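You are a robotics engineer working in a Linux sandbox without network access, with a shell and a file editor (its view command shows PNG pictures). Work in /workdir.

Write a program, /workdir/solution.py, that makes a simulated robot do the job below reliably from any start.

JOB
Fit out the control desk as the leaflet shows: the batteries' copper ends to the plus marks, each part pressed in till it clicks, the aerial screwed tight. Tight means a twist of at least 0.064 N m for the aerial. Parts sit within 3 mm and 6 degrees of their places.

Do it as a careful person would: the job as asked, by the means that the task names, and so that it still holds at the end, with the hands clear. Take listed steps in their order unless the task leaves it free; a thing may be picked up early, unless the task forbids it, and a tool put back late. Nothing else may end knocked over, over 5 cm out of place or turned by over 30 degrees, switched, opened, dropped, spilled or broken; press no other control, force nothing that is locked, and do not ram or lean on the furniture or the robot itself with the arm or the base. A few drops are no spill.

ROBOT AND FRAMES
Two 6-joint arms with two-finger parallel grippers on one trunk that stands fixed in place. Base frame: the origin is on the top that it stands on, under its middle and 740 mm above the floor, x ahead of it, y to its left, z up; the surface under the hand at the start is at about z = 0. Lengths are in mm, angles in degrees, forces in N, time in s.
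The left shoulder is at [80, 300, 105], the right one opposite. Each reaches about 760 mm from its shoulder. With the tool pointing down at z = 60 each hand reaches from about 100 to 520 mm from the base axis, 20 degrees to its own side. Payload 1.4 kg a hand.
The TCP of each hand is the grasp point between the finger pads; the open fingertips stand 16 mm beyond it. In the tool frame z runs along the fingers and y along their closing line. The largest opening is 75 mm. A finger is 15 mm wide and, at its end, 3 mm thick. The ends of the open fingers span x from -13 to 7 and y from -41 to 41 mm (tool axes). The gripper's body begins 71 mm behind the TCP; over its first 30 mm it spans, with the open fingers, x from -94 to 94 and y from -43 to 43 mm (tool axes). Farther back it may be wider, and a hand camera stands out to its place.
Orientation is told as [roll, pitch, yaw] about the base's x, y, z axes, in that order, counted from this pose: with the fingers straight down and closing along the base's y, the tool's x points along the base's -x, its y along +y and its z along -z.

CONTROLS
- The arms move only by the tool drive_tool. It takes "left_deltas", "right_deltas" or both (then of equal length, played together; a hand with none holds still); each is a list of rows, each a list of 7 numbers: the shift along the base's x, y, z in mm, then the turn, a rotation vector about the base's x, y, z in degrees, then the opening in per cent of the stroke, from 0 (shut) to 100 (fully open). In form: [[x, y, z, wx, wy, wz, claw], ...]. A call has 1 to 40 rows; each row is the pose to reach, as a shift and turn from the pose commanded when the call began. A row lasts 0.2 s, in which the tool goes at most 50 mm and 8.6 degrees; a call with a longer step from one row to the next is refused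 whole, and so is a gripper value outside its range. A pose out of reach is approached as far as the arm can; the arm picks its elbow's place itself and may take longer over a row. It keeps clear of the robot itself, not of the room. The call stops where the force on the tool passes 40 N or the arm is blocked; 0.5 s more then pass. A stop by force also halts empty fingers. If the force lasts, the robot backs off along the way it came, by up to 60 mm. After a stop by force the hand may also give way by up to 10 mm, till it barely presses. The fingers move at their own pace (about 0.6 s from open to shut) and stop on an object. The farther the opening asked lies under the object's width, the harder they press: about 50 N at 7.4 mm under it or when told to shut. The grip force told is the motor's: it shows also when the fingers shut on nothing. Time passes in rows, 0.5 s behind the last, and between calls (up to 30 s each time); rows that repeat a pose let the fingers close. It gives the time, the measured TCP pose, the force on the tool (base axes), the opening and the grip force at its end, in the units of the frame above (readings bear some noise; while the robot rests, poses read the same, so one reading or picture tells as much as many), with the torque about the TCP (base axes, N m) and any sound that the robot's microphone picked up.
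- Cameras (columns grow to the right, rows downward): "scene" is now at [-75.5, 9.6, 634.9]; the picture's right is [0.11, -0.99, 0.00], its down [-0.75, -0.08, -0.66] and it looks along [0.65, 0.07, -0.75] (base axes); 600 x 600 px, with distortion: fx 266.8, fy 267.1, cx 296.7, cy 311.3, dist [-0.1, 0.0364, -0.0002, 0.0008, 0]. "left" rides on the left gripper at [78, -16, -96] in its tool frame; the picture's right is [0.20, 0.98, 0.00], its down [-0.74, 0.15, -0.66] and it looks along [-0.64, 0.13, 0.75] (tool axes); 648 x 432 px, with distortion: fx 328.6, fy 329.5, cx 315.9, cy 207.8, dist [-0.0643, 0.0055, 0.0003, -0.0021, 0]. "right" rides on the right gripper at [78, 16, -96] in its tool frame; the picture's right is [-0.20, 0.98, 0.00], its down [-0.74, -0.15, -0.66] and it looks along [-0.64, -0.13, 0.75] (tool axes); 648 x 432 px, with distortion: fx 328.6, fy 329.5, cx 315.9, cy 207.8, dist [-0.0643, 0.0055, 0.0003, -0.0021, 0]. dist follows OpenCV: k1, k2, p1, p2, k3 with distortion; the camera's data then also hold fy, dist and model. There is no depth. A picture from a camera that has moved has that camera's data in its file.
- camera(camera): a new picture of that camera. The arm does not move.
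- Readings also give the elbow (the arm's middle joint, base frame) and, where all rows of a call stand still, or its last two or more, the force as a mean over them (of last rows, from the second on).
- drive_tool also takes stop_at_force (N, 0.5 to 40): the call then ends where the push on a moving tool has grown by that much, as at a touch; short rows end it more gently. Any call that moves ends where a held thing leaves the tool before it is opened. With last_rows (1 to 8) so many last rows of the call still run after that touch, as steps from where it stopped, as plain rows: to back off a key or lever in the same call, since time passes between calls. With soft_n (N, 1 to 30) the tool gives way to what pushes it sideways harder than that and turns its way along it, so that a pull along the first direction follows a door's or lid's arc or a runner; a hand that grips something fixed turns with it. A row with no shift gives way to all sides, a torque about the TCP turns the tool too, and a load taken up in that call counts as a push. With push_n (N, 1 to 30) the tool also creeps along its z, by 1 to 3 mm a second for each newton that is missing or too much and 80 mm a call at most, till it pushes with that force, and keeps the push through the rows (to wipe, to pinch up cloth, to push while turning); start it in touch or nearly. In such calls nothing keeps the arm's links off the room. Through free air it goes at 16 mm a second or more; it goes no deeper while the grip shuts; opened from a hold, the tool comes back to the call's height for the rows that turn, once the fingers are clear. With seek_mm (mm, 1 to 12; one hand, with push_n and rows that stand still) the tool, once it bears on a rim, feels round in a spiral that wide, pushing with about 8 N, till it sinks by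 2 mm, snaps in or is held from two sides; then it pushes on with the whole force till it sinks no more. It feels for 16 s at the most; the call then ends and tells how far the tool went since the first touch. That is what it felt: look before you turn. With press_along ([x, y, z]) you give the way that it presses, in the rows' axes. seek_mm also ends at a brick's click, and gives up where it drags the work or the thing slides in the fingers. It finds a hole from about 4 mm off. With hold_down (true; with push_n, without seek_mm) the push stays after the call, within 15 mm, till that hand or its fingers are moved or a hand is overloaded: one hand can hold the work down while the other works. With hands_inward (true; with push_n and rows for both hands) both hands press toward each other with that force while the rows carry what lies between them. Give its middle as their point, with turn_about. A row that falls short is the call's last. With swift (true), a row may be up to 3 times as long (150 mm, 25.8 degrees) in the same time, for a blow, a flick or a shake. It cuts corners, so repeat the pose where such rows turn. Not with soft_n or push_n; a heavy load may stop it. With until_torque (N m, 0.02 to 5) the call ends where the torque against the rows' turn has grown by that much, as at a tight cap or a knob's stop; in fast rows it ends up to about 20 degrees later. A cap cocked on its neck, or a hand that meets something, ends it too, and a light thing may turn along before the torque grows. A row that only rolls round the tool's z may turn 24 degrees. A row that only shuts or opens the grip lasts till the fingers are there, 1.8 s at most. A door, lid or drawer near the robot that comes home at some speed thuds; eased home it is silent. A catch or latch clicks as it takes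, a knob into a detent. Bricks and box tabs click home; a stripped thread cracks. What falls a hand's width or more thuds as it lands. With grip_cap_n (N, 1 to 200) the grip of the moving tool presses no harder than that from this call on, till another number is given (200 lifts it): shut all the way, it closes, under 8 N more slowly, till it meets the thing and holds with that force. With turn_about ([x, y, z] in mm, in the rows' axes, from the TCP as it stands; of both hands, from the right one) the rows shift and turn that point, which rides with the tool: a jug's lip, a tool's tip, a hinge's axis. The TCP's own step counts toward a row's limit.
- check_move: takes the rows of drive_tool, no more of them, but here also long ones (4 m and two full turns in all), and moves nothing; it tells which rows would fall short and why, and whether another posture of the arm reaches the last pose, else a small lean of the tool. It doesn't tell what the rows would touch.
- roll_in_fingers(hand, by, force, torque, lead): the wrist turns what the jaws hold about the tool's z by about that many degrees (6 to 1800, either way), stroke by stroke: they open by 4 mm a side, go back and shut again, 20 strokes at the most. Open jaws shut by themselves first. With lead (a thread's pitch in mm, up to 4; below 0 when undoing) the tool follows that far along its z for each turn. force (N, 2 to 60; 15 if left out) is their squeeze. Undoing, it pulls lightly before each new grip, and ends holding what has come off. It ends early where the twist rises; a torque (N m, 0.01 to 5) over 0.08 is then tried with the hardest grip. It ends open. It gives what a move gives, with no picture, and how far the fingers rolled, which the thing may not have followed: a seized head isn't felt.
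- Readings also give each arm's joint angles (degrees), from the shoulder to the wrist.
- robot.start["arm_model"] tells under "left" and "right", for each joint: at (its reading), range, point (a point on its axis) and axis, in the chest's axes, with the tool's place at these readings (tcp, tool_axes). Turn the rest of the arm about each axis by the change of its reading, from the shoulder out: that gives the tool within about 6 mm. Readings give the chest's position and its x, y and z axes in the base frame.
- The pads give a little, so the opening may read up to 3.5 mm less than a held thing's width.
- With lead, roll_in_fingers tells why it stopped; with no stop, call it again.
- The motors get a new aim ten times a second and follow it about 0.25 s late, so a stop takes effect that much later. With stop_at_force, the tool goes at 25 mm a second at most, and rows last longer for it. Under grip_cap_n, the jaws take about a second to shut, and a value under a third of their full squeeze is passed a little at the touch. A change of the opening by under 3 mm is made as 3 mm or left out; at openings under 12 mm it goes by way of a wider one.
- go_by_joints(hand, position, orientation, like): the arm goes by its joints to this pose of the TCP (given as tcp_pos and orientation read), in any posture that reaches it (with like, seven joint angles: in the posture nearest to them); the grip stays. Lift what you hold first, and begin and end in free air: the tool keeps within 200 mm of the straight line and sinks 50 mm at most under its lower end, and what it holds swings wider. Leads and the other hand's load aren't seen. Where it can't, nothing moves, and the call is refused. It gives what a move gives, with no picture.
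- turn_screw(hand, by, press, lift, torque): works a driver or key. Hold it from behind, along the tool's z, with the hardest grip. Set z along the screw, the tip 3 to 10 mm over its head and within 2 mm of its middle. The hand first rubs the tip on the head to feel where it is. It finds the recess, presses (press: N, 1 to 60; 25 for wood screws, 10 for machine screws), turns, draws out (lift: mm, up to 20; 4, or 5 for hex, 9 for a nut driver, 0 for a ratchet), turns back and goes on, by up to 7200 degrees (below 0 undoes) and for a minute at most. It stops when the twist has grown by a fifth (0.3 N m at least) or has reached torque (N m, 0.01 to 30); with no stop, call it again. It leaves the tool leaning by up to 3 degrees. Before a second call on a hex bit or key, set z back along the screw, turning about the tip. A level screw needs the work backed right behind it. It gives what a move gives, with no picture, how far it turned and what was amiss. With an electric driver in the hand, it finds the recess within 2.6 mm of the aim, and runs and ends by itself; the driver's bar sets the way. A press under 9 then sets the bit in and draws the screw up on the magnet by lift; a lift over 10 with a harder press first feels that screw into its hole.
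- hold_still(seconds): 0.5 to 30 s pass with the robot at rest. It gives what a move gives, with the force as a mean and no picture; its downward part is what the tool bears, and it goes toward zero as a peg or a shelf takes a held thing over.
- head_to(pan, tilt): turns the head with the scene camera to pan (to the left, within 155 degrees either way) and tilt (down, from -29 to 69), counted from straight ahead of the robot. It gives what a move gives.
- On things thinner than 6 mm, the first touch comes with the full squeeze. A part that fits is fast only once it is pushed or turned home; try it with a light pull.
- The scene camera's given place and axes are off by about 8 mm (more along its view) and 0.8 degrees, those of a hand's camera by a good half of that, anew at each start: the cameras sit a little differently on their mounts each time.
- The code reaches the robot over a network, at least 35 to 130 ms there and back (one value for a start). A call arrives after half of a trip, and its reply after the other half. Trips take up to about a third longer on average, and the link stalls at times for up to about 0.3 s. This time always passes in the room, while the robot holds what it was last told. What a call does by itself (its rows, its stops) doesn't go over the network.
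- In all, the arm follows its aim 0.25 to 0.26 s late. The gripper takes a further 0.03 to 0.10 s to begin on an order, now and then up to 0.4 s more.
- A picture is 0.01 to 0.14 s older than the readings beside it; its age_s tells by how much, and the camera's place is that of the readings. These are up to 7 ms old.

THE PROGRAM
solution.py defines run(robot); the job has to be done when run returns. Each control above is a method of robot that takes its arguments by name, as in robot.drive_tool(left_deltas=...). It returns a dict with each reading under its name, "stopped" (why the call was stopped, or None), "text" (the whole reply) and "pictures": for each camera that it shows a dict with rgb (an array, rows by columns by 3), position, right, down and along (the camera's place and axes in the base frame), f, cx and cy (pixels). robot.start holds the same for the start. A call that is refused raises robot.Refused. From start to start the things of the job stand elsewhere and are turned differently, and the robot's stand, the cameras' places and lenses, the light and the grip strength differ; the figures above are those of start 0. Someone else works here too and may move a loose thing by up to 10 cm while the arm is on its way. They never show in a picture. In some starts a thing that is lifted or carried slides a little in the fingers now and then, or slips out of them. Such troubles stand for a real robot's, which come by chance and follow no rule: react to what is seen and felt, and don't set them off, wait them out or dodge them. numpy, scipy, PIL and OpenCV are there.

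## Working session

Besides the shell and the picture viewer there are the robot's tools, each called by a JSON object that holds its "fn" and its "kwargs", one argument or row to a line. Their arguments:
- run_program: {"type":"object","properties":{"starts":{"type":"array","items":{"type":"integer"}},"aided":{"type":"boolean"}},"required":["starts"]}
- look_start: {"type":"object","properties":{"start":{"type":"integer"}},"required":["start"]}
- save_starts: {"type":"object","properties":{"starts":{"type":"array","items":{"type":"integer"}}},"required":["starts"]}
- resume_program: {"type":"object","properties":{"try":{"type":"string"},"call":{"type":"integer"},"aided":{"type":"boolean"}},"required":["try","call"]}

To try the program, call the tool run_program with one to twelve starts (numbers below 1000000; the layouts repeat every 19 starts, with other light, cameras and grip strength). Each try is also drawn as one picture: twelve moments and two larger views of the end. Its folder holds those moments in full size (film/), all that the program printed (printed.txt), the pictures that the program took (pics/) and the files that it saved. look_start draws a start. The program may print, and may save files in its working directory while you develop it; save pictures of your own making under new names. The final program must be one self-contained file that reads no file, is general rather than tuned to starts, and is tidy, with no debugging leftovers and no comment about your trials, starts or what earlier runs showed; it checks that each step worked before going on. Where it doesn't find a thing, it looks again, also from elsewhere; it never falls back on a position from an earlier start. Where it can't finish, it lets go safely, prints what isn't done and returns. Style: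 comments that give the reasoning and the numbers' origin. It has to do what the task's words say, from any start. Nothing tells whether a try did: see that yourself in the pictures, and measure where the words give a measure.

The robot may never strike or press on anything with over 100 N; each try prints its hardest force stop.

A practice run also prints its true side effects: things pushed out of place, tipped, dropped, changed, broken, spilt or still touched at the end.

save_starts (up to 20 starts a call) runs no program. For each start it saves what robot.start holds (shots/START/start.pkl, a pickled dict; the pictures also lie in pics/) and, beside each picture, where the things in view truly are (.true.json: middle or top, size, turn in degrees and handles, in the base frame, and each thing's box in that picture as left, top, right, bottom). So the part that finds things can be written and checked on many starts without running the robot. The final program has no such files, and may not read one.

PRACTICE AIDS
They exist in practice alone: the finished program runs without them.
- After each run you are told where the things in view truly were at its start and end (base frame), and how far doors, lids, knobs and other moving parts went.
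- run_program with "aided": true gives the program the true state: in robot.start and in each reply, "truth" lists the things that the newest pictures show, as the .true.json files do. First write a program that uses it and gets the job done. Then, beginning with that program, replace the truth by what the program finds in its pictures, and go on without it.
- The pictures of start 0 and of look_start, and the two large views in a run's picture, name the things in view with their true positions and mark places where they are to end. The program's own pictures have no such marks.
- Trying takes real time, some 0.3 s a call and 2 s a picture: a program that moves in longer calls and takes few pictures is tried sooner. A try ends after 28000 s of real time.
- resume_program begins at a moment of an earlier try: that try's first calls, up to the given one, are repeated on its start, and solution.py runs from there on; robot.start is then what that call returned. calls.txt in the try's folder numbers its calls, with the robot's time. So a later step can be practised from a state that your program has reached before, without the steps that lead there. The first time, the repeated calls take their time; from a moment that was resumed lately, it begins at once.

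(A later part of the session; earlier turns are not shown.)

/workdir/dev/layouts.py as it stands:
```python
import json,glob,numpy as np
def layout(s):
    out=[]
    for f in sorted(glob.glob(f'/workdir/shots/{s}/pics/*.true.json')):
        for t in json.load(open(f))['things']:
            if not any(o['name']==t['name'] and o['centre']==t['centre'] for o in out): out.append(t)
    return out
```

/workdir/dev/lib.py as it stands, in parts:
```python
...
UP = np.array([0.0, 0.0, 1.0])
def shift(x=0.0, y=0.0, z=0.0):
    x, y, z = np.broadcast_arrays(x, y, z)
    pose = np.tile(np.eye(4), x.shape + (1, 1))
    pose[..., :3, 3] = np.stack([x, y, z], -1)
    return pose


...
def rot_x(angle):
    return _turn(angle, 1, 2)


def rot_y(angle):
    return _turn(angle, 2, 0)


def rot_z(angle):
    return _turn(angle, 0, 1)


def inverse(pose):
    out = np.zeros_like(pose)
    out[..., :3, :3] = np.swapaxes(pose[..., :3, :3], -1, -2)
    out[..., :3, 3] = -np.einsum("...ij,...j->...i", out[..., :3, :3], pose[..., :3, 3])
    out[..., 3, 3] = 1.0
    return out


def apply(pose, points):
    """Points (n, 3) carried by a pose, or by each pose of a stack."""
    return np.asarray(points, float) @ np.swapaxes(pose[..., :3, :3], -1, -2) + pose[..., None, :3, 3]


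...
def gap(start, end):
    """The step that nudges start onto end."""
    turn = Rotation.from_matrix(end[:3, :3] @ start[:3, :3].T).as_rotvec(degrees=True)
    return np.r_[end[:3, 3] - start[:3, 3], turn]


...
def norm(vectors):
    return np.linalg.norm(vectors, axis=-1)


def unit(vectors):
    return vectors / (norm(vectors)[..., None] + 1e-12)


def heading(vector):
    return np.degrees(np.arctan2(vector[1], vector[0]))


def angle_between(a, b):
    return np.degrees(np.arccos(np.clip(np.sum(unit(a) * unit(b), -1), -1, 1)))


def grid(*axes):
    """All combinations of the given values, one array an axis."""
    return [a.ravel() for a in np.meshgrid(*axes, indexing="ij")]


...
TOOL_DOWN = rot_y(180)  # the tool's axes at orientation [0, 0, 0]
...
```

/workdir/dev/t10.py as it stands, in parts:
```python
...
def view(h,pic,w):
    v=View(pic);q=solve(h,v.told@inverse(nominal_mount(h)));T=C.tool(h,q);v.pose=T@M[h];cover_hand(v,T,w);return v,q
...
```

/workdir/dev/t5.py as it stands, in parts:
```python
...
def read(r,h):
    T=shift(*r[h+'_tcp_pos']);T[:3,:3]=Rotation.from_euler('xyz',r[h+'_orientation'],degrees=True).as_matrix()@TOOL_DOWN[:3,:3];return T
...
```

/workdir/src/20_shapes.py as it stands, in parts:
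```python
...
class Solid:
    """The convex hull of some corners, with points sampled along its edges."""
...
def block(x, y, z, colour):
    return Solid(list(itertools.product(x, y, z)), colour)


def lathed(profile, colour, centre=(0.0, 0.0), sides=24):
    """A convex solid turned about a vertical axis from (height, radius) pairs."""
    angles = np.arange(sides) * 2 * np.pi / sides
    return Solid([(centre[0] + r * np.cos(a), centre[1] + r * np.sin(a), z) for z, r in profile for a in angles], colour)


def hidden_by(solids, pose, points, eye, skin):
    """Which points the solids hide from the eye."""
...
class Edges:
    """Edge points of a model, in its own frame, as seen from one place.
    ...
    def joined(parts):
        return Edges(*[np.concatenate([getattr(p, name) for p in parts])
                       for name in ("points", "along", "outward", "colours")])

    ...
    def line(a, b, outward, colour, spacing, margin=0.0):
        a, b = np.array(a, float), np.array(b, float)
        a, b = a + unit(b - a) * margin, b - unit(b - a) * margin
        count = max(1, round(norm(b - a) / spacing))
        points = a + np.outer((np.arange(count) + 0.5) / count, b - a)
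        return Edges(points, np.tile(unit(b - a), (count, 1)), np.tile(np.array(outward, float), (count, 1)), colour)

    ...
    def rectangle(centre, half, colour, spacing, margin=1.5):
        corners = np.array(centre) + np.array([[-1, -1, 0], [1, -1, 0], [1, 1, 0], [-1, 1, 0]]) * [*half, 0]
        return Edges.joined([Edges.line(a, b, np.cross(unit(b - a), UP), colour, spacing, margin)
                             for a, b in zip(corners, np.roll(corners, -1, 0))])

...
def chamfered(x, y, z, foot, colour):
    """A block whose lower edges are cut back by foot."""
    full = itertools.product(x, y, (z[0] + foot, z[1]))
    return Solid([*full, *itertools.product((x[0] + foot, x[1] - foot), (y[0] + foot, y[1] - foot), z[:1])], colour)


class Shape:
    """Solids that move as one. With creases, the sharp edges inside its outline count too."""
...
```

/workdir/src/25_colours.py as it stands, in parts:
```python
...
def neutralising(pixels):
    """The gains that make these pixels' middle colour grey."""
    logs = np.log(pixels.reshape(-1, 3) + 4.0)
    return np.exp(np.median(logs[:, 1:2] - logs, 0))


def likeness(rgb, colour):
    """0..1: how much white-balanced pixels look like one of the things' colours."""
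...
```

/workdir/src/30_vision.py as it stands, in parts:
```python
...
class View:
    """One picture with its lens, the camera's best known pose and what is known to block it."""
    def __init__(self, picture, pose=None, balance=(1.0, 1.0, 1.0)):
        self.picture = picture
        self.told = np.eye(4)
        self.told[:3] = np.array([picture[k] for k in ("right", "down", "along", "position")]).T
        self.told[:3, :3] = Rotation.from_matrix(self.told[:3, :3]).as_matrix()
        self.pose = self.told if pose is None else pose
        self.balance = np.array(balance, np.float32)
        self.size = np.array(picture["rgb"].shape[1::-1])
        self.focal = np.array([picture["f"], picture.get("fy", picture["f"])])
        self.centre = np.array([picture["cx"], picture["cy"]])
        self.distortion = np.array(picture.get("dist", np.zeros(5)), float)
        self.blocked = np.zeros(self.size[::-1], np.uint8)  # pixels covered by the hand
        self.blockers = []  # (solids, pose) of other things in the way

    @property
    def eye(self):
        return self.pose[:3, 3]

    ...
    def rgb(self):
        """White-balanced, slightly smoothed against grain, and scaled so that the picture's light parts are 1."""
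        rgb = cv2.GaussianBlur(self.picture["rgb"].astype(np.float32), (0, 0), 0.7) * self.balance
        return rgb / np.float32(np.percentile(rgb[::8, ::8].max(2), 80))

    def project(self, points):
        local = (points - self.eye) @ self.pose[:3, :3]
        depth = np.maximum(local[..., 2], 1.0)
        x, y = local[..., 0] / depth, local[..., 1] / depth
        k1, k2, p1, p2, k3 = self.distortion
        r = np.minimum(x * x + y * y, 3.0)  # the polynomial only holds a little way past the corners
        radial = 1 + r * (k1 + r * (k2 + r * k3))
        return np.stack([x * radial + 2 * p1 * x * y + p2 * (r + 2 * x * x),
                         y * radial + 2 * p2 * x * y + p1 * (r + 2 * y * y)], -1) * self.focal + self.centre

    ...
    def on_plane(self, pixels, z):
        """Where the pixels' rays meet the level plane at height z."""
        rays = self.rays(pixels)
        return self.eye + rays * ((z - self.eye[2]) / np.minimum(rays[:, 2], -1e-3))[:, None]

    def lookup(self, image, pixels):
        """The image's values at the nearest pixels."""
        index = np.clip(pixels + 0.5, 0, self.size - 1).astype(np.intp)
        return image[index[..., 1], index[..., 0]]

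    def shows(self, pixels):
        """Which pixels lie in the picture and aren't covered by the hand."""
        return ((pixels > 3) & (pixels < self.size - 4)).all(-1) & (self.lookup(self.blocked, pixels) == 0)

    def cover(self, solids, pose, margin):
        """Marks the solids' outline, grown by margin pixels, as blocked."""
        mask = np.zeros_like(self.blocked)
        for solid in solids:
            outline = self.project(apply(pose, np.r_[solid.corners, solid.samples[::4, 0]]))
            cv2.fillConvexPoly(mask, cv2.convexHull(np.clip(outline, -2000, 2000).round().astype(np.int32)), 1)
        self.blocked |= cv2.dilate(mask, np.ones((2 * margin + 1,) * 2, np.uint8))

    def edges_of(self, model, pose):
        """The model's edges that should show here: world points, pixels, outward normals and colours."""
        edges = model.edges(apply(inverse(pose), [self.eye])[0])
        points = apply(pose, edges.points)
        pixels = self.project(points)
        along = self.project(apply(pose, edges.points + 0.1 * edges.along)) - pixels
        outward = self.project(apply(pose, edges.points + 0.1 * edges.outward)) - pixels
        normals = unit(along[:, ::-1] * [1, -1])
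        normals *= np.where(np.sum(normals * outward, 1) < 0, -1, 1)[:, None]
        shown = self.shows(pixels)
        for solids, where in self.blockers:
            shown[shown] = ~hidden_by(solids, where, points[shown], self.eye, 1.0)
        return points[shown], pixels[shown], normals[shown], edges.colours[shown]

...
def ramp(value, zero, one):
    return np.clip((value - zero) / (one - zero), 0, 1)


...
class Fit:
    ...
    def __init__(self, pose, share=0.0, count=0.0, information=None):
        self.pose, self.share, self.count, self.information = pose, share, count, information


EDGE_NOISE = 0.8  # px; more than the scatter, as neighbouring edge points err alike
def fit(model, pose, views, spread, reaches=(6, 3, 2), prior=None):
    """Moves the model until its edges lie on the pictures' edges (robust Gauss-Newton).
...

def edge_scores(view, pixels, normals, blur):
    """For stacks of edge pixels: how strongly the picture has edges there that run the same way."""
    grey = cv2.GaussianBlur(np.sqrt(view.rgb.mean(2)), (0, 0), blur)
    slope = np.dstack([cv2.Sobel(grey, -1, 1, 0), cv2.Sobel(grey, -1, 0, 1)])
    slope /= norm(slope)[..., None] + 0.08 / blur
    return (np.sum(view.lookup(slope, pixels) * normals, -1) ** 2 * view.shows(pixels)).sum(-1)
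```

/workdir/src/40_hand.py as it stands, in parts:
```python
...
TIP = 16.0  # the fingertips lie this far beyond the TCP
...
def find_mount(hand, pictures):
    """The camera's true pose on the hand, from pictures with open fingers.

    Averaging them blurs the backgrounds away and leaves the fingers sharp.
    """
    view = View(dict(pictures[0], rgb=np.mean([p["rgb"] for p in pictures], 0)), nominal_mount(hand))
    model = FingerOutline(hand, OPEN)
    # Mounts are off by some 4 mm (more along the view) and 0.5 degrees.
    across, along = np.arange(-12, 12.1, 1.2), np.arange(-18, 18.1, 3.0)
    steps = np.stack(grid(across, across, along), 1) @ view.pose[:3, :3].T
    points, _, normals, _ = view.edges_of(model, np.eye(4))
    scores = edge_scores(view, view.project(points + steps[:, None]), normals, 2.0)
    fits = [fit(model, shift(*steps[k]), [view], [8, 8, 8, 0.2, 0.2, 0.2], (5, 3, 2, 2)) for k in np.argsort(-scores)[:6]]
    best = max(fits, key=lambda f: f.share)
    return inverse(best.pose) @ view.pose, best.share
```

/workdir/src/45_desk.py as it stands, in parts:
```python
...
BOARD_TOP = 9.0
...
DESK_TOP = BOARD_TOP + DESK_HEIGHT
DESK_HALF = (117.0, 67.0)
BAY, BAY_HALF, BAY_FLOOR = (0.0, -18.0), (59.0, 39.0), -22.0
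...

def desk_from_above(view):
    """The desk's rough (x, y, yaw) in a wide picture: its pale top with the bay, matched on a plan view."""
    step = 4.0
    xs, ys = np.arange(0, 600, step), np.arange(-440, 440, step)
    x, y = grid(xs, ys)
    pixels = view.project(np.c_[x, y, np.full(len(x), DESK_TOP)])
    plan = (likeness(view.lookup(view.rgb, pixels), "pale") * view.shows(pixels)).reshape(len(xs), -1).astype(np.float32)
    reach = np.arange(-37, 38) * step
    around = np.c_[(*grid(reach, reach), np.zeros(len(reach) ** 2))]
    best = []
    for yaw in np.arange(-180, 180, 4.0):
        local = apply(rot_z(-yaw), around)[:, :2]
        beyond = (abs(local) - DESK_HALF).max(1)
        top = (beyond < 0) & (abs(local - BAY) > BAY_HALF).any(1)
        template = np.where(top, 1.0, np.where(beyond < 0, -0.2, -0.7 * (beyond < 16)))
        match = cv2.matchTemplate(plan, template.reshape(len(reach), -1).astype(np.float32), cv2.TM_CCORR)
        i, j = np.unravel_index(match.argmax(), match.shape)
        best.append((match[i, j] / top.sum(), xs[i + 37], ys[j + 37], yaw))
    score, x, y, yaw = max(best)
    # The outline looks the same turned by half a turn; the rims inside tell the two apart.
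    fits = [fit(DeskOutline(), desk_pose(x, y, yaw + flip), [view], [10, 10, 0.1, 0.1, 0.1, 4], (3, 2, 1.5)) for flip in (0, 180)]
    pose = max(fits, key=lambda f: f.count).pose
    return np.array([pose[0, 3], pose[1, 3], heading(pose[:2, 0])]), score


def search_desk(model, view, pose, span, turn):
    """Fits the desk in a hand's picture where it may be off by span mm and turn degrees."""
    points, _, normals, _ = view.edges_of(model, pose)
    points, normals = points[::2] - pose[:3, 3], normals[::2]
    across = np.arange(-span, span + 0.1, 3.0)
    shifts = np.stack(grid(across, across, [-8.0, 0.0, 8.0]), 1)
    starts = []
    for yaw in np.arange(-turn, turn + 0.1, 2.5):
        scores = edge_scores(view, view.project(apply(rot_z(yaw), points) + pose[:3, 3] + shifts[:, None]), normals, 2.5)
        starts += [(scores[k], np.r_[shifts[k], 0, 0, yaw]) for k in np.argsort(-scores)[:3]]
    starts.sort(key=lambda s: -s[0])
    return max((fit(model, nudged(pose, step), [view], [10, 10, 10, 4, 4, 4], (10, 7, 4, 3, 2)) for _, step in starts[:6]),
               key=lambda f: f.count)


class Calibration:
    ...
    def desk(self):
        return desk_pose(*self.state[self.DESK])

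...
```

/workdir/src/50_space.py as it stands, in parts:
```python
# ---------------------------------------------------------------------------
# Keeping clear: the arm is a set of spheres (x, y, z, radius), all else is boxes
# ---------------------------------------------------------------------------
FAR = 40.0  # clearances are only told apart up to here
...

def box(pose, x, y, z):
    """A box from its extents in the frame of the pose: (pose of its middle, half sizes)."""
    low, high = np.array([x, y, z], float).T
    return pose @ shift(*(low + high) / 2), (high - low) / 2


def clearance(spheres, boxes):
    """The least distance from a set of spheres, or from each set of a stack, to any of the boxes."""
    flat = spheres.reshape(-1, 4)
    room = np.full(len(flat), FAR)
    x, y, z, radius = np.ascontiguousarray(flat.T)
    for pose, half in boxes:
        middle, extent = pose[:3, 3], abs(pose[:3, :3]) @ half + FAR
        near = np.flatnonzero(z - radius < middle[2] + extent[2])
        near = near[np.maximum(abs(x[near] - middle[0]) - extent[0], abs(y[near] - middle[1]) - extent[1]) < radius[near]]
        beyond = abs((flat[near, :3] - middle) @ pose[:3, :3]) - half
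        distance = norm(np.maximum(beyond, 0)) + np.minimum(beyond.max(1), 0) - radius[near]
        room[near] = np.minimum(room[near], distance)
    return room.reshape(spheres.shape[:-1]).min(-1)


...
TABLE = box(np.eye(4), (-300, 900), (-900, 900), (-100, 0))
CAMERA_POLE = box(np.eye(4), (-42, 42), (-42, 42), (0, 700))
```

View /workdir/v/a.png

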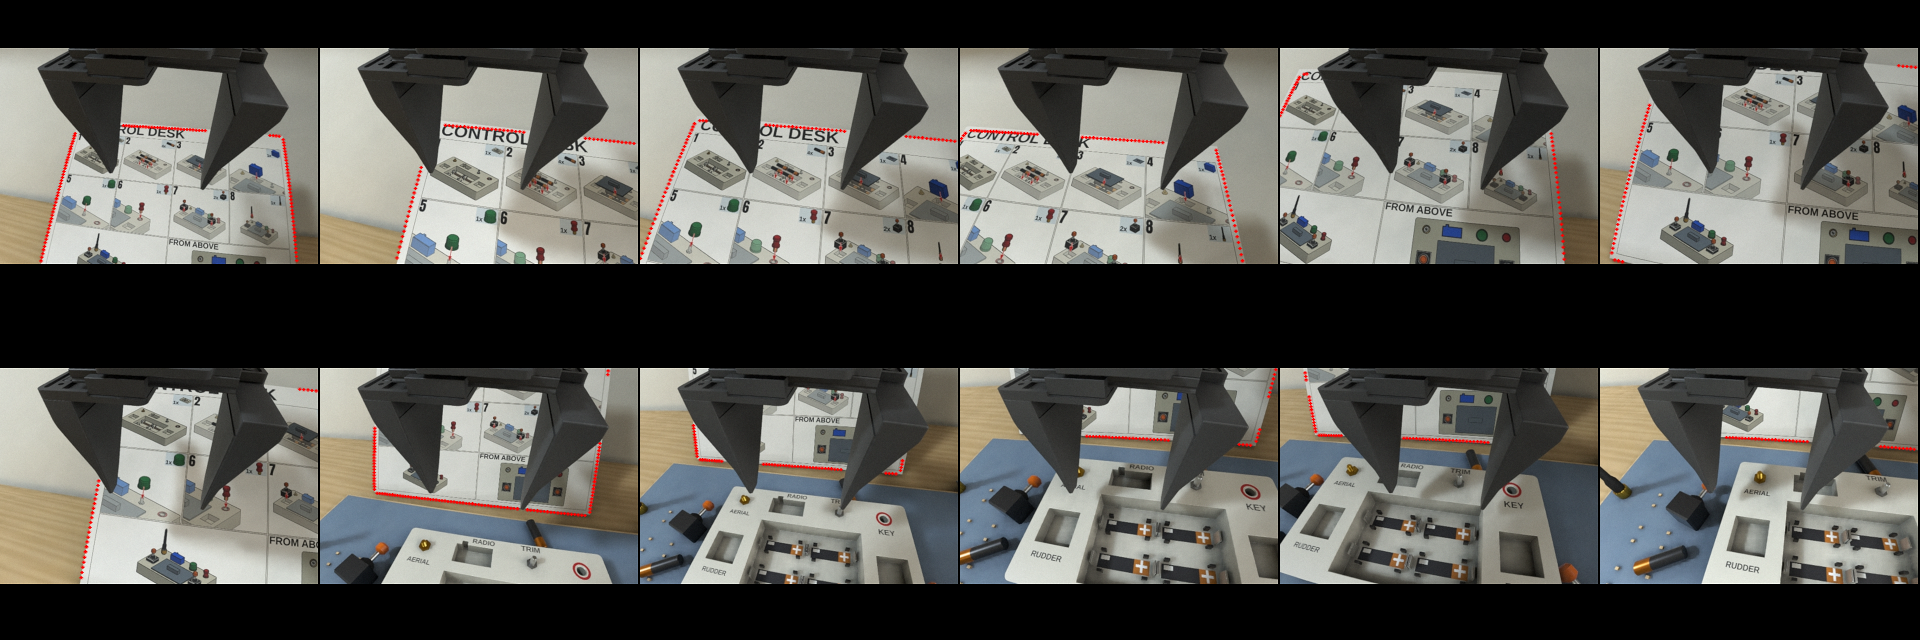

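```bash
cd /workdir && cat > src/47_parts.py <<'E'


# ---------------------------------------------------------------------------
# The parts. Each has its own frame, with z up as it sits on the desk. Outlines were
# fitted to hand-camera pictures from several sides; they are true to about 0.2 mm.
# ---------------------------------------------------------------------------

STILL = np.eye(4)
PAD_X = -1.0  # the middle of the pads near the tips


def grasp(point, yaw, tilt, reach):
    """The tool's pose on a part, closing on point; the tips end reach beyond it."""
    return shift(*point) @ rot_z(yaw) @ rot_y(tilt) @ TOOL_DOWN @ shift(-PAD_X, 0, reach - TIP)


def grasps(points, yaws, tilts, reaches, width):
    return [(grasp(*choice), width) for choice in itertools.product(points, yaws, tilts, reaches)]


def spread_out(points, spacing):
    """Some of the points, such that none of the others is farther than spacing from one."""
    chosen, distance = [], norm(points - points.mean(0)) + spacing
    while distance.max() > spacing:
        chosen.append(points[distance.argmax()])
        distance = np.minimum(distance, norm(points - chosen[-1])) if len(chosen) > 1 else norm(points - chosen[0])
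    return np.array(chosen)


class Kind:
    """What is known of one kind of part.

    solids: the first has the colour that is looked for first. bulk: its boxes, for keeping clear.
    rests: the ways it can lie on level ground, the usual ones first.
    twins: turns that leave it the same for gripping and fitting.
    holds: (tool pose, width) of its grasps.
    """

    def __init__(self, name, count, solids, bulk, rests, twins, holds, creases=False):
        self.name, self.count, self.bulk, self.twins = name, count, bulk, np.array(twins)
        self.shape, self.mark = Shape(solids, creases), solids[0]
        self.middle = (self.shape.corners.min(0) + self.shape.corners.max(0)) / 2
        self.rests = [rest @ shift(*-self.middle) for rest in rests]
        self.rests = [shift(z=-apply(rest, self.shape.corners)[:, 2].min()) @ rest for rest in self.rests]
        self.holds, self.widths = (np.array(column) for column in zip(*holds))
        self.skin = spread_out(np.concatenate([solid.samples[:, 0] for solid in solids]), 7.0)
        self.fill = [(solid.colour, spread_out(0.7 * solid.samples[:, 0] + 0.3 * solid.corners.mean(0), 5.0))
                     for solid in solids]


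def lying(solid):
    return Solid(apply(rot_y(90), solid.corners), solid.colour)


ALL_ROUND = rot_z(np.arange(0, 360, 20))
SQUARE = (0, 90, 180, 270)
SLANTS = (0, 15, -15, 30, -30, 45, -45, 55, -55)

BATTERY = Kind(
    "battery", 4,
    [lying(lathed([(7.9, 6.8), (23.2, 6.8), (23.7, 6.3)], "copper")), lying(lathed([(-25, 6.3), (-24.5, 6.8), (7.9, 6.8)], "dark"))],
    [drum(rot_y(90), 7, (-25, 25))], [STILL], rot_x([0, 8, -8, 16, -16]),
    grasps([(0, 0, 0)], (0, 180), (0, 12, -12, 24, -24), (4.0,), 14.0)
    + grasps([(0, 0, 0)], (90, 270), (0, 20, -20, 40, -40), (3.0,), 50.0))  # by its ends, out of tight places
COVER = Kind(
    "battery cover", 1,
    [block((-62, 62), (-42, 42), (6.2, 9), "slate"), block((-21.7, 21.7), (-6.5, 6.5), (9, 21.8), "slate")],
    [box(STILL, (-62, 62), (-42, 42), (0, 9)), box(STILL, (-22, 22), (-6.5, 6.5), (9, 22))], [STILL], rot_z([0, 180]),
    grasps([(0, 0, 17)], (0, 180), (0, 12, -12, 24, -24), (4.5,), 13.0), creases=True)
COVER.rests = [STILL]  # it stands on a lip that isn't part of its outline
RADIO = Kind(
    "radio module", 1,
    [chamfered((-21.6, 21.6), (-10.6, 10.6), (0, 34), 2.2, "blue"), chamfered((-15, -9), (5, 15.1), (0, 34), 2.0, "blue")],
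    [box(STILL, (-21.6, 21.6), (-10.6, 10.6), (0, 34)), box(STILL, (-15, -9), (10, 15.1), (0, 34))],
    [STILL, rot_x(90), rot_y(-8.4) @ rot_x(-90), rot_y(90), rot_y(-90), rot_x(180)], [STILL],
    grasps([(0, 0, 25)], (90, 270), SLANTS, (6.0,), 43.2)
    + grasps([(6, 0, 26)], (0,), SLANTS[:3], (8.0,), 21.2) + grasps([(11, 0, 26)], (180,), SLANTS[:3], (8.0,), 21.2),
    creases=True)
KNOB = Kind(
    "trim knob", 1,
    [lathed([(3, 11.8), (16.6, 11.8), (19, 10.7)], "green"), lathed([(0, 13.1), (2.4, 13.1), (4, 11.8)], "green")],
    [drum(STILL, 12, (0, 19))], [STILL, rot_x(95), rot_x(180)], ALL_ROUND,
    grasps([(0, 0, 12)], (0,), SLANTS, (6.0,), 23.6))
PLUG = Kind(
    "arming plug", 1,
    [lathed([(17, 6.5), (30, 6.5)], "red"), lathed([(28, 6.5), (30.2, 8.8), (34.6, 8.8), (36, 7.7)], "red"),
     lathed([(14, 7.8), (17, 7.8), (18.5, 6.5)], "red"), lathed([(0, 3), (1, 3.9), (14, 3.9)], "gold")],
    [drum(STILL, 8.8, (14, 36)), drum(STILL, 4, (0, 14))], [shift(z=1), rot_x(93), rot_x(180)], ALL_ROUND,
    grasps([(0, 0, 29)], (0,), SLANTS[:5], (12.0,), 17.6) + grasps([(0, 0, 31)], (0,), (45, -45, 55, -55, 70, -70, 90, -90), (4.0,), 17.6))
JOYSTICK = Kind(
    "joystick module", 2,
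    [lathed([(44.2, 4), (46.2, 7.9), (53.5, 7.9), (56, 5.4)], "orange"), chamfered((-15.6, 15.6), (-15.6, 15.6), (0, 24.5), 1.5, "dark"),
     lathed([(24.5, 11), (28.5, 8.3), (31, 3.5)], "dark")],
    [box(STILL, (-15.6, 15.6), (-15.6, 15.6), (0, 24.5)), drum(STILL, 8, (24.5, 56))], [STILL, rot_x(90)], rot_z(SQUARE),
    grasps([(0, 0, 21)], (0,), SLANTS[:3], (4.5,), 31.2) + grasps([(0, 0, 14)], (0,), (*SLANTS[3:], 70, -70, 90, -90), (7.0,), 31.2))
AERIAL = Kind(
    "aerial", 1,
    [lathed([(0, 8.8), (12, 8.8)], "gold"), lathed([(12, 6.8), (28.6, 6.8), (34, 4.9)], "dark"),
     lathed([(28.6, 5), (88.5, 3.7), (91.5, 2)], "dark")],
    [drum(STILL, 9, (0, 29)), drum(STILL, 5, (29, 92))], [STILL, rot_x(86)], ALL_ROUND,
    grasps([(0, 0, 46)], (0,), (0,), (12.0,), 9.8) + grasps([(0, 0, 24)], (0,), (40, -40, 50, -50, 70, -70, 90, -90), (4.0,), 13.6))
KINDS = (BATTERY, COVER, RADIO, KNOB, PLUG, JOYSTICK, AERIAL)  # in the leaflet's order
E
python3 - <<'E'
s=open('/workdir/src/50_space.py').read()
a=s.index('def box(pose');b=s.index('def clearance(')
blk=s[a:b]
s=s[:a]+s[b:]
s=s.replace('''        middle, extent = pose[:3, 3], abs(pose[:3, :3]) @ half + FAR
''','''        middle, extent = pose[:3, 3], abs(pose[:3, :3]) @ half[[0, -2, -1]] + FAR
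''').replace('''        beyond = abs((flat[near, :3] - middle) @ pose[:3, :3]) - half
''','''        local = (flat[near, :3] - middle) @ pose[:3, :3]
        beyond = (abs(local) if len(half) == 3 else np.c_[norm(local[:, :2]), abs(local[:, 2])]) - half
''').replace("all else is boxes","all else is boxes and drums").replace("CAMERA_POLE = box(np.eye(4), (-42, 42), (-42, 42), (0, 700))","CAMERA_POLE = drum(np.eye(4), 45, (0, 700))")
open('/workdir/src/50_space.py','w').write(s)
t=open('/workdir/src/20_shapes.py').read()
t+='\n\n'+blk.rstrip()+'''


def drum(pose, radius, z):
    """A round box about the z axis of the pose: (pose of its middle, [radius, half height])."""
    return pose @ shift(z=(z[0] + z[1]) / 2), np.array([radius, (z[1] - z[0]) / 2])


def placed(pose, boxes):
    return [(pose @ where, half) for where, half in boxes]
'''
open('/workdir/src/20_shapes.py','w').write(t)

s=open('/workdir/src/30_vision.py').read()
s=s.replace('''    def project(self, points):''','''    def like(self, colour):
        if colour not in self.likenesses:
            self.likenesses[colour] = likeness(self.rgb, colour)
        return self.likenesses[colour]

    def project(self, points):''').replace('''        self.blockers = []  # (solids, pose) of other things in the way
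''','''        self.blockers = []  # (solids, pose) of other things in the way
        self.likenesses = {}
''').replace('''        shown = self.shows(pixels)
        for solids, where in self.blockers:
            shown[shown] = ~hidden_by(solids, where, points[shown], self.eye, 1.0)
''','''        shown = self.sees(points)
''').replace('''    def cover(self, solids''','''    def sees(self, points):
        """Which points are in the picture with nothing known in the way."""
        shown = self.shows(self.project(points))
        for solids, where in self.blockers:
            shown[shown] = ~hidden_by(solids, where, points[shown], self.eye, 0.0)
        return shown

    def cover(self, solids''')
s+='''

PLAN_STEP = 4.0


def plan_of(view, image, z):
    """The image as seen from straight above, for things at height z: (x, y, values)."""
    x, y = np.meshgrid(np.arange(-40, 640, PLAN_STEP), np.arange(-560, 560, PLAN_STEP), indexing="ij")
    points = np.c_[x.ravel(), y.ravel(), np.full(x.size, z)]
    values = view.lookup(image, view.project(points)) * view.sees(points)
    return x, y, values.reshape(x.shape).astype(np.float32)


def match_plan(plan, template, radius, yaws):
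    """For each yaw the best place of a template (a function of x and y): (score, x, y, yaw), best first."""
    x, y, values = plan
    reach = np.arange(-(radius // PLAN_STEP), radius // PLAN_STEP + 1) * PLAN_STEP
    around = np.c_[(*grid(reach, reach), np.zeros(len(reach) ** 2))]
    found = []
    for yaw in yaws:
        weights = template(apply(rot_z(-yaw), around)[:, :2]).reshape(len(reach), -1).astype(np.float32)
        match = cv2.filter2D(values, -1, weights / weights.clip(0).sum(), borderType=cv2.BORDER_CONSTANT)
        found.append((match.max(), x.flat[match.argmax()], y.flat[match.argmax()], yaw))
    return sorted(found, reverse=True)
'''
open('/workdir/src/30_vision.py','w').write(s)

s=open('/workdir/src/45_desk.py').read()
a=s.index('def desk_from_above');b=s.index('    # The outline looks the same')
s=s[:a]+'''def desk_from_above(view):
    """The desk's rough (x, y, yaw) in a wide picture, by its pale top with the bay in it, and a score."""
    def template(local):
        beyond = (abs(local) - DESK_HALF).max(1)
        top = (beyond < 0) & (abs(local - BAY) > BAY_HALF).any(1)
        return np.where(top, 1.0, np.where(beyond < 0, -0.2, -0.7 * (beyond < 16)))

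    score, x, y, yaw = match_plan(plan_of(view, view.like("pale"), DESK_TOP), template, 150, np.arange(-180, 180, 4.0))[0]
'''+s[b:]
open('/workdir/src/45_desk.py','w').write(s)
E
cat > src/46_room.py <<'E'


# ---------------------------------------------------------------------------
# What stands round the desk: the board with its holders, and the leaflet.
# Both frames have x away from the robot.
# ---------------------------------------------------------------------------

BOARD_HALF = (150.0, 310.0)
LEVEL = [8, 8, 2, 0.3, 0.3, 2]  # how far a fit may move a big thing that stands level
PLUG_STAND = (-108.0, -250.0)
BOARD_SLAB = box(np.eye(4), (-150, 150), (-310, 310), (-BOARD_TOP, 0))
STAND_BLOCK = box(shift(*PLUG_STAND), (-14, 14), (-16, 16), (0, 14))
STAND_BODY = [block((-122, -94), (-266, -234), (0, 13.5), "any")]
BATTERY_PEGS = [box(shift(row + side, y), (-2, 2), (-2, 2), (0, 2.5))
                for row in (-111, -65, -19, 27) for side in (-8.3, 8.3) for y in (186, 224)]
LEAFLET_LEAN = rot_y(30)
LEAFLET_SHEET = box(LEAFLET_LEAN, (0, 60), (-210, 210), (0, 305))
LEAFLET_BODY = [Solid(apply(LEAFLET_LEAN, list(itertools.product((1, 20), (-210, 210), (0, 305)))), "pale", 50)]


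class Outline:
    """A model whose edges are the same from everywhere."""

    def __init__(self, *edges):
        self.outline = Edges.joined(edges)

    def edges(self, eye):
        return self.outline


MAT_OUTLINE = Outline(Edges.rectangle((0, 0, 0), np.array(BOARD_HALF) - 3, "mat", 8.0, 6.0))
_corners = apply(LEAFLET_LEAN, [(0, -210, 150), (0, -210, 1), (0, 210, 1), (0, 210, 150)])
LEAFLET_OUTLINE = Outline(*[Edges.line(a, b, outward, "pale", 6.0, 4.0) for a, b, outward in zip(
    _corners, _corners[1:], ((0, -1, 0), (0, 0, -1), (0, 1, 0)))])


def board_from_above(view):
    def template(local):
        beyond = (abs(local) - BOARD_HALF).max(1)
        return np.where(beyond < 0, 1.0, -2.0 * (beyond < 30))

    score, x, y, yaw = match_plan(plan_of(view, view.like("mat"), BOARD_TOP), template, 380, np.arange(-24, 25, 3.0))[0]
    return fit(MAT_OUTLINE, shift(x, y, BOARD_TOP) @ rot_z(yaw), [view], LEVEL, (6, 4, 3, 2)), score


def leaflet_from_above(view, board):
    """The leaflet stands behind the board: pale inside its foot and lower sides, not pale outside."""
    edges = LEAFLET_OUTLINE.outline[LEAFLET_OUTLINE.outline.points[:, 2] < 70][::2]
    x, y, yaw = grid(np.arange(0, 140, 5.0), np.arange(-280, 281, 8.0), np.arange(-16, 17, 4.0))
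    poses = board @ shift(BOARD_HALF[0] + x, y, -BOARD_TOP) @ rot_z(yaw)
    pale = cv2.GaussianBlur(view.like("pale"), (0, 0), 1.0)
    inside, outside = (view.lookup(pale, view.project(apply(poses, edges.points + k * edges.outward))) for k in (-6, 8))
    return fit(LEAFLET_OUTLINE, poses[np.argmax((inside - outside).sum(1))], [view], LEVEL, (4, 3, 2))
E
cat > src/48_finding.py <<'E'


# ---------------------------------------------------------------------------
# Finding a loose part: blobs of its colour, then guesses at how it lies, then edge fits
# ---------------------------------------------------------------------------


def ground_height(board, points):
    on_board = (abs(apply(inverse(board), points.reshape(-1, 3))[:, :2]) < BOARD_HALF).all(1)
    return BOARD_TOP * on_board.reshape(points.shape[:-1])


def come_to_rest(kind, pose, board):
    """Lowers a part that lies level onto the table or the board, or tips it over the board's edge."""
    points = apply(pose, np.concatenate([solid.samples[::2, 0] for solid in kind.shape.solids]))
    middle = apply(pose, [kind.middle])[0]
    lip = apply(kind.rests[0], kind.shape.corners)[:, 2].min()
    tips = [STILL]
    if np.ptp(ground_height(board, points)) > 0:
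        tips += [rot_z(way) @ rot_y(angle) @ rot_z(-way) for angle in range(2, 22, 2)
                 for way in heading(pose[:2, 0]) + np.array((0, 180) if kind is BATTERY else SQUARE)]
    tips = shift(*middle) @ np.array(tips) @ shift(*-middle)
    tipped = apply(tips, points)
    lift = (ground_height(board, tipped) + lip - tipped[..., 2]).max(1)
    return shift(z=lift.min()) @ tips[lift.argmin()] @ pose


def colour_match(view, kind, poses):
    """For each pose, how well the picture has the part's colours where they would be."""
    matches = []
    for colour in dict(kind.fill):
        pixels = view.project(apply(poses, np.concatenate([points for own, points in kind.fill if own == colour])))
        shown = view.shows(pixels)
        matches.append(((view.lookup(view.like(colour), pixels) * shown).sum(-1) + 0.5) / (shown.sum(-1) + 1))
    return np.mean(matches, 0)


def judged(view, kind, found):
    """Adds a score of 0..1 to a fit: edges found and colours met, less where much of the part is hidden."""
    seen = view.sees(apply(found.pose, kind.skin)).mean()
    found.score = found.share * min(1.0, colour_match(view, kind, found.pose) / 0.75) * ramp(seen, 0.1, 0.6)
    found.view = view
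    return found


def fit_loose(view, kind, pose, reach=5.0):
    """Fits a part that rests on something. reach: how many mm it may be off."""
    tipped = min(angle_between(pose[2, :3], rest[2, :3]) for rest in kind.rests) > 1.5
    lean = 4.0 if tipped else 1.0
    pixels = max(3.0, reach * view.focal[0] / norm(pose[:3, 3] - view.eye))
    return judged(view, kind, fit(kind.shape, pose, [view], [10, 10, 2.5, lean, lean, 15], (pixels, pixels / 2 + 1, 2.5, 2)))


def blobs(view, kind, height):
    """Rays toward the patches of the part's colour that have about the right size."""
    mask = (view.like(kind.mark.colour) > 0.45) & (view.blocked == 0)
    mask = cv2.morphologyEx(mask.astype(np.uint8), cv2.MORPH_CLOSE, np.ones((5, 5), np.uint8))
    _, _, stats, centres = cv2.connectedComponentsWithStats(mask)
    areas, centres = stats[1:, cv2.CC_STAT_AREA], centres[1:]
    if not len(areas):
        return np.zeros((0, 3))
    spots = view.on_plane(centres, height)
    full = np.prod(np.sort(np.ptp(kind.mark.corners, axis=0))[1:]) * (view.focal[0] / norm(spots - view.eye)) ** 2
    likely = (areas > np.maximum(0.12 * full, 6)) & (areas < 3.5 * full) & (norm(spots - view.eye) < 900) & view.sees(spots)
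    return unit(spots - view.eye)[likely]


def guesses(view, kind, ray, rest, ground):
    """The two likeliest turns of a part that lies so, with its mark on the ray."""
    poses = shift(z=ground) @ rot_z(np.arange(0, 360, 10)) @ rest
    marks = apply(poses, [kind.mark.corners.mean(0)])[:, 0]
    poses[:, :3, 3] += view.eye + ray * (marks[:, 2:] - view.eye[2]) / ray[2] - marks
    match = colour_match(view, kind, poses)
    peaks = np.flatnonzero((match >= np.roll(match, 1)) & (match >= np.roll(match, -1)) & (match > 0.45))
    return poses[peaks[np.argsort(-match[peaks])][:4 if kind is RADIO else 1]]


def find_loose(view, kind, board, wanted):
    """Fits for the parts of this kind that lie on the board or the table, at places for which wanted() holds."""
    if kind is COVER:
        return find_cover(view, board, wanted)
    found = []
    for ray in blobs(view, kind, 20.0):
        spot = view.eye + ray * (20.0 - view.eye[2]) / ray[2]
        if not wanted(spot):
            continue
        fits = []
        for order, rest in enumerate(kind.rests):
            for pose in guesses(view, kind, ray, rest, ground_height(board, spot)):
                rested = come_to_rest(kind, pose, board)
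                fits.append(fit_loose(view, kind, shift(*ray * (rested - pose)[2, 3] / ray[2] * [1, 1, 0]) @ rested))
                fits[-1].score *= 1.0 if order < 2 else 0.9  # the odd ways only come of a fall
        found += sorted(fits, key=lambda f: -f.score)[:1]
    return found


def find_cover(view, board, wanted):
    """The cover is nearly the mat's colour, so its guesses come from its outline."""
    rim = Edges.rectangle((0, 0, 9), (62, 42), "any", 12.0)
    plate = np.c_[(*grid((-45, -15, 15, 45), (-28, 28)), np.full(8, 9))]
    x, y = grid(np.arange(40, 560, 6.0), np.arange(-520, 520, 6.0))
    spots = np.c_[x, y, np.full(len(x), BOARD_TOP)]
    spots = spots[view.sees(spots + 20 * UP) & wanted(spots) & (norm(spots - view.eye) < 520)]
    slate = cv2.blur(view.like("slate"), (9, 9))
    spots = spots[view.lookup(slate, view.project(spots + 15 * UP)) > 0.25]
    if not len(spots):
        return []
    field, starts = edge_field(view, 2.0), []
    for turn in rot_z(np.arange(0, 180, 5)):
        points = apply(turn, rim.points) + spots[:, None]
        pixels = view.project(points)
        along = unit(view.project(points + apply(turn, rim.along)) - pixels)
        scores = edge_scores(view, field, pixels, along[..., ::-1] * [1, -1])
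        scores *= view.lookup(slate, view.project(apply(turn, plate) + spots[:, None])).mean(1) + 0.3
        starts.append((scores.max(), shift(*spots[scores.argmax()]) @ turn))
    starts.sort(key=lambda start: -start[0])
    fits = [fit_loose(view, COVER, rested, 7.0) for _, pose in starts[:3] for rested in (pose, come_to_rest(COVER, pose, board))]
    return [max(fits, key=lambda f: f.score)]
E
python3 - <<'E'
s=open('/workdir/src/30_vision.py').read()
a=s.index('def edge_scores');b=s.index('PLAN_STEP')
s=s[:a]+'''def edge_field(view, blur):
    """At each pixel a vector across the edge there, of nearly unit length where the edge is clear."""
    grey = cv2.GaussianBlur(np.sqrt(view.rgb.mean(2)), (0, 0), blur)
    slope = np.dstack([cv2.Sobel(grey, -1, 1, 0), cv2.Sobel(grey, -1, 0, 1)])
    return slope / (norm(slope)[..., None] + 0.08 / blur)


def edge_scores(view, field, pixels, normals):
    """For stacks of edge pixels: how strongly the picture has edges there that run the same way."""
    return (np.sum(view.lookup(field, pixels) * normals, -1) ** 2 * view.shows(pixels)).sum(-1)


'''+s[b:]
s=s.replace('''        self.pose, self.share, self.count, self.information = pose, share, count, information
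''','''        self.pose, self.share, self.count, self.information = pose, share, count, information
        self.score, self.view = share, None
''')
open('/workdir/src/30_vision.py','w').write(s)
s=open('/workdir/src/40_hand.py').read()
s=s.replace("edge_scores(view, view.project(points + steps[:, None]), normals, 2.0)","edge_scores(view, edge_field(view, 2.0), view.project(points + steps[:, None]), normals)")
open('/workdir/src/40_hand.py','w').write(s)
s=open('/workdir/src/45_desk.py').read()
s=s.replace("edge_scores(view, view.project(apply(rot_z(yaw), points) + pose[:3, 3] + shifts[:, None]), normals, 2.5)","edge_scores(view, field, view.project(apply(rot_z(yaw), points) + pose[:3, 3] + shifts[:, None]), normals)").replace("    starts = []\n    for yaw in np.arange(-turn","    field, starts = edge_field(view, 2.5), []\n    for yaw in np.arange(-turn")
open('/workdir/src/45_desk.py','w').write(s)
E
python3 dev/build.py; cd dev; cat > t3.py <<'E'
from data import *
from layouts import *
import time
for i in range(19):
    s=pickle.load(open(f'../shots/{i}/start.pkl','rb'));t0=time.time()
    L={t['name']:t for t in layout(i)};d=L['control desk']
    p=s['pictures']['scene'];v=View(p,None,neutralising(p['rgb']))
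    g,sc=desk_from_above(v);t1=time.time();b,bs=board_from_above(v);t2=time.time();l=leaflet_from_above(v,b.pose)
    B=shift(*L['radio board']['centre'][:2],9)@rot_z(L['radio board']['yaw']+90);t=L['control desk leaflet'];F=shift(*t['centre'][:2],0)@rot_z(t['yaw']+90)@shift(-96.5)
    print(i,g-[*d['centre'][:2],d['yaw']],round(sc,2),'board',gap(B,b.pose)[[0,1,5]],round(bs,2),round(b.share,2),'leaf',gap(F,l.pose)[[0,1,5]],round(l.share,2),np.diff([t0,t1,t2,time.time()]))
E
python3 t3.py
```

```text
0 [ 0.8  3.  -0.1] 0.77 board [-4.8  1.3  0.3] 0.72 0.87 leaf [-4.6  0.7  0.1] 0.87 [1.6 0.4 0.9]
1 [ 3.2 16.   0.4] 0.77 board [10.1 16.5  0. ] 0.64 0.73 leaf [ 8.5 18.6 -0.5] 1.0 [1.3 0.4 0.3]
2 [-9.5 -0.3  0.4] 0.79 board [-4.5 -3.4 -0.2] 0.66 0.7 leaf [-6.1 -1.5  0.3] 0.96 [1.3 0.4 0.4]
3 [ 1.8  2.9 -0.8] 0.75 board [ 4.4  3.5 -0.6] 0.69 0.9 leaf [ 5.   1.3 -0.7] 0.94 [1.3 0.4 0.4]
4 [ 2.5 -4.5 -0.2] 0.72 board [ 1.3 -4.7 -0.1] 0.65 0.85 leaf [-0.1 -5.5  0.2] 0.96 [1.3 0.4 0.4]
5 [-4.4 -4.5 -0.2] 0.8 board [-3.2 -4.8  0.1] 0.7 0.79 leaf [-3.8 -3.3  0.1] 1.0 [1.3 0.4 0.3]
6 [-1.5 -1.4 -0.1] 0.73 board [-3.7 -1.  -0.2] 0.72 0.94 leaf [-2.5 -0.7  0.1] 0.8 [1.3 0.4 0.5]
7 [16.1 -6.7  0.9] 0.78 board [14.2 -8.4  0.6] 0.65 0.79 leaf [14.3 -6.2  0.9] 0.98 [1.4 0.4 0.7]
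8 [ 257.9  160.2 -107.2] 0.75 board [ 7.3 -7.7  0. ] 0.67 0.83 leaf [10.9 -9.  -0.2] 0.82 [1.4 0.4 0.7]
9 [ 2.  -2.8 -0.5] 0.74 board [ 6.6 -1.9 -0. ] 0.66 0.8 leaf [ 7.8 -4.6  0.2] 0.82 [1.6 0.5 0.6]
10 [-8.3 -8.5  0. ] 0.73 board [ -6.2 -13.5  -0.1] 0.65 0.56 leaf [-2.7 -5.2 -0.1] 0.98 [1.4 0.5 0.9]
11 [26.  -6.2 -0.4] 0.76 board [15.9 -8.9 -0.2] 0.67 0.66 leaf [22.5  2.7 -0.2] 0.72 [1.4 0.4 0.9]
12 [2.3 8.  0.8] 0.74 board [0.9 7.8 0.7] 0.66 0.81 leaf [4.3 7.8 0.8] 0.84 [1.9 0.6 0.9]
13 [-0.3  9.4 -0.9] 0.68 board [ 1.9 10.6 -1.2] 0.7 0.75 leaf [ 3.6  6.7 -1.2] 0.79 [1.8 0.4 0.7]
14 [-9.1 -3.6 -0. ] 0.81 board [-6.1 -7.   0.3] 0.65 0.64 leaf [-6.5 -2.4  0.1] 0.95 [1.4 0.4 0.6]
15 [285.5 -37.5 149.5] 0.73 board [-0.9  4.3 -0.4] 0.67 0.79 leaf [ 3.4  2.1 -1.4] 0.77 [1.6 0.6 0.8]
16 [1.9 6.9 0.1] 0.75 board [ 2.   7.2 -0.2] 0.65 0.66 leaf [ 7.   2.9 -0.1] 0.81 [1.3 0.4 0.7]
17 [-9.5 -3.9 -0.7] 0.77 board [-12.   -5.1  -0.9] 0.69 0.62 leaf [-10.4  -9.3  -0.6] 0.98 [1.4 0.5 0.7]
18 [-2.8  3.1 -1.1] 0.73 board [ 2.1  3.2 -0.9] 0.62 0.92 leaf [ 1.9  2.3 -1.2] 0.92 [1.7 0.5 0.7]
```

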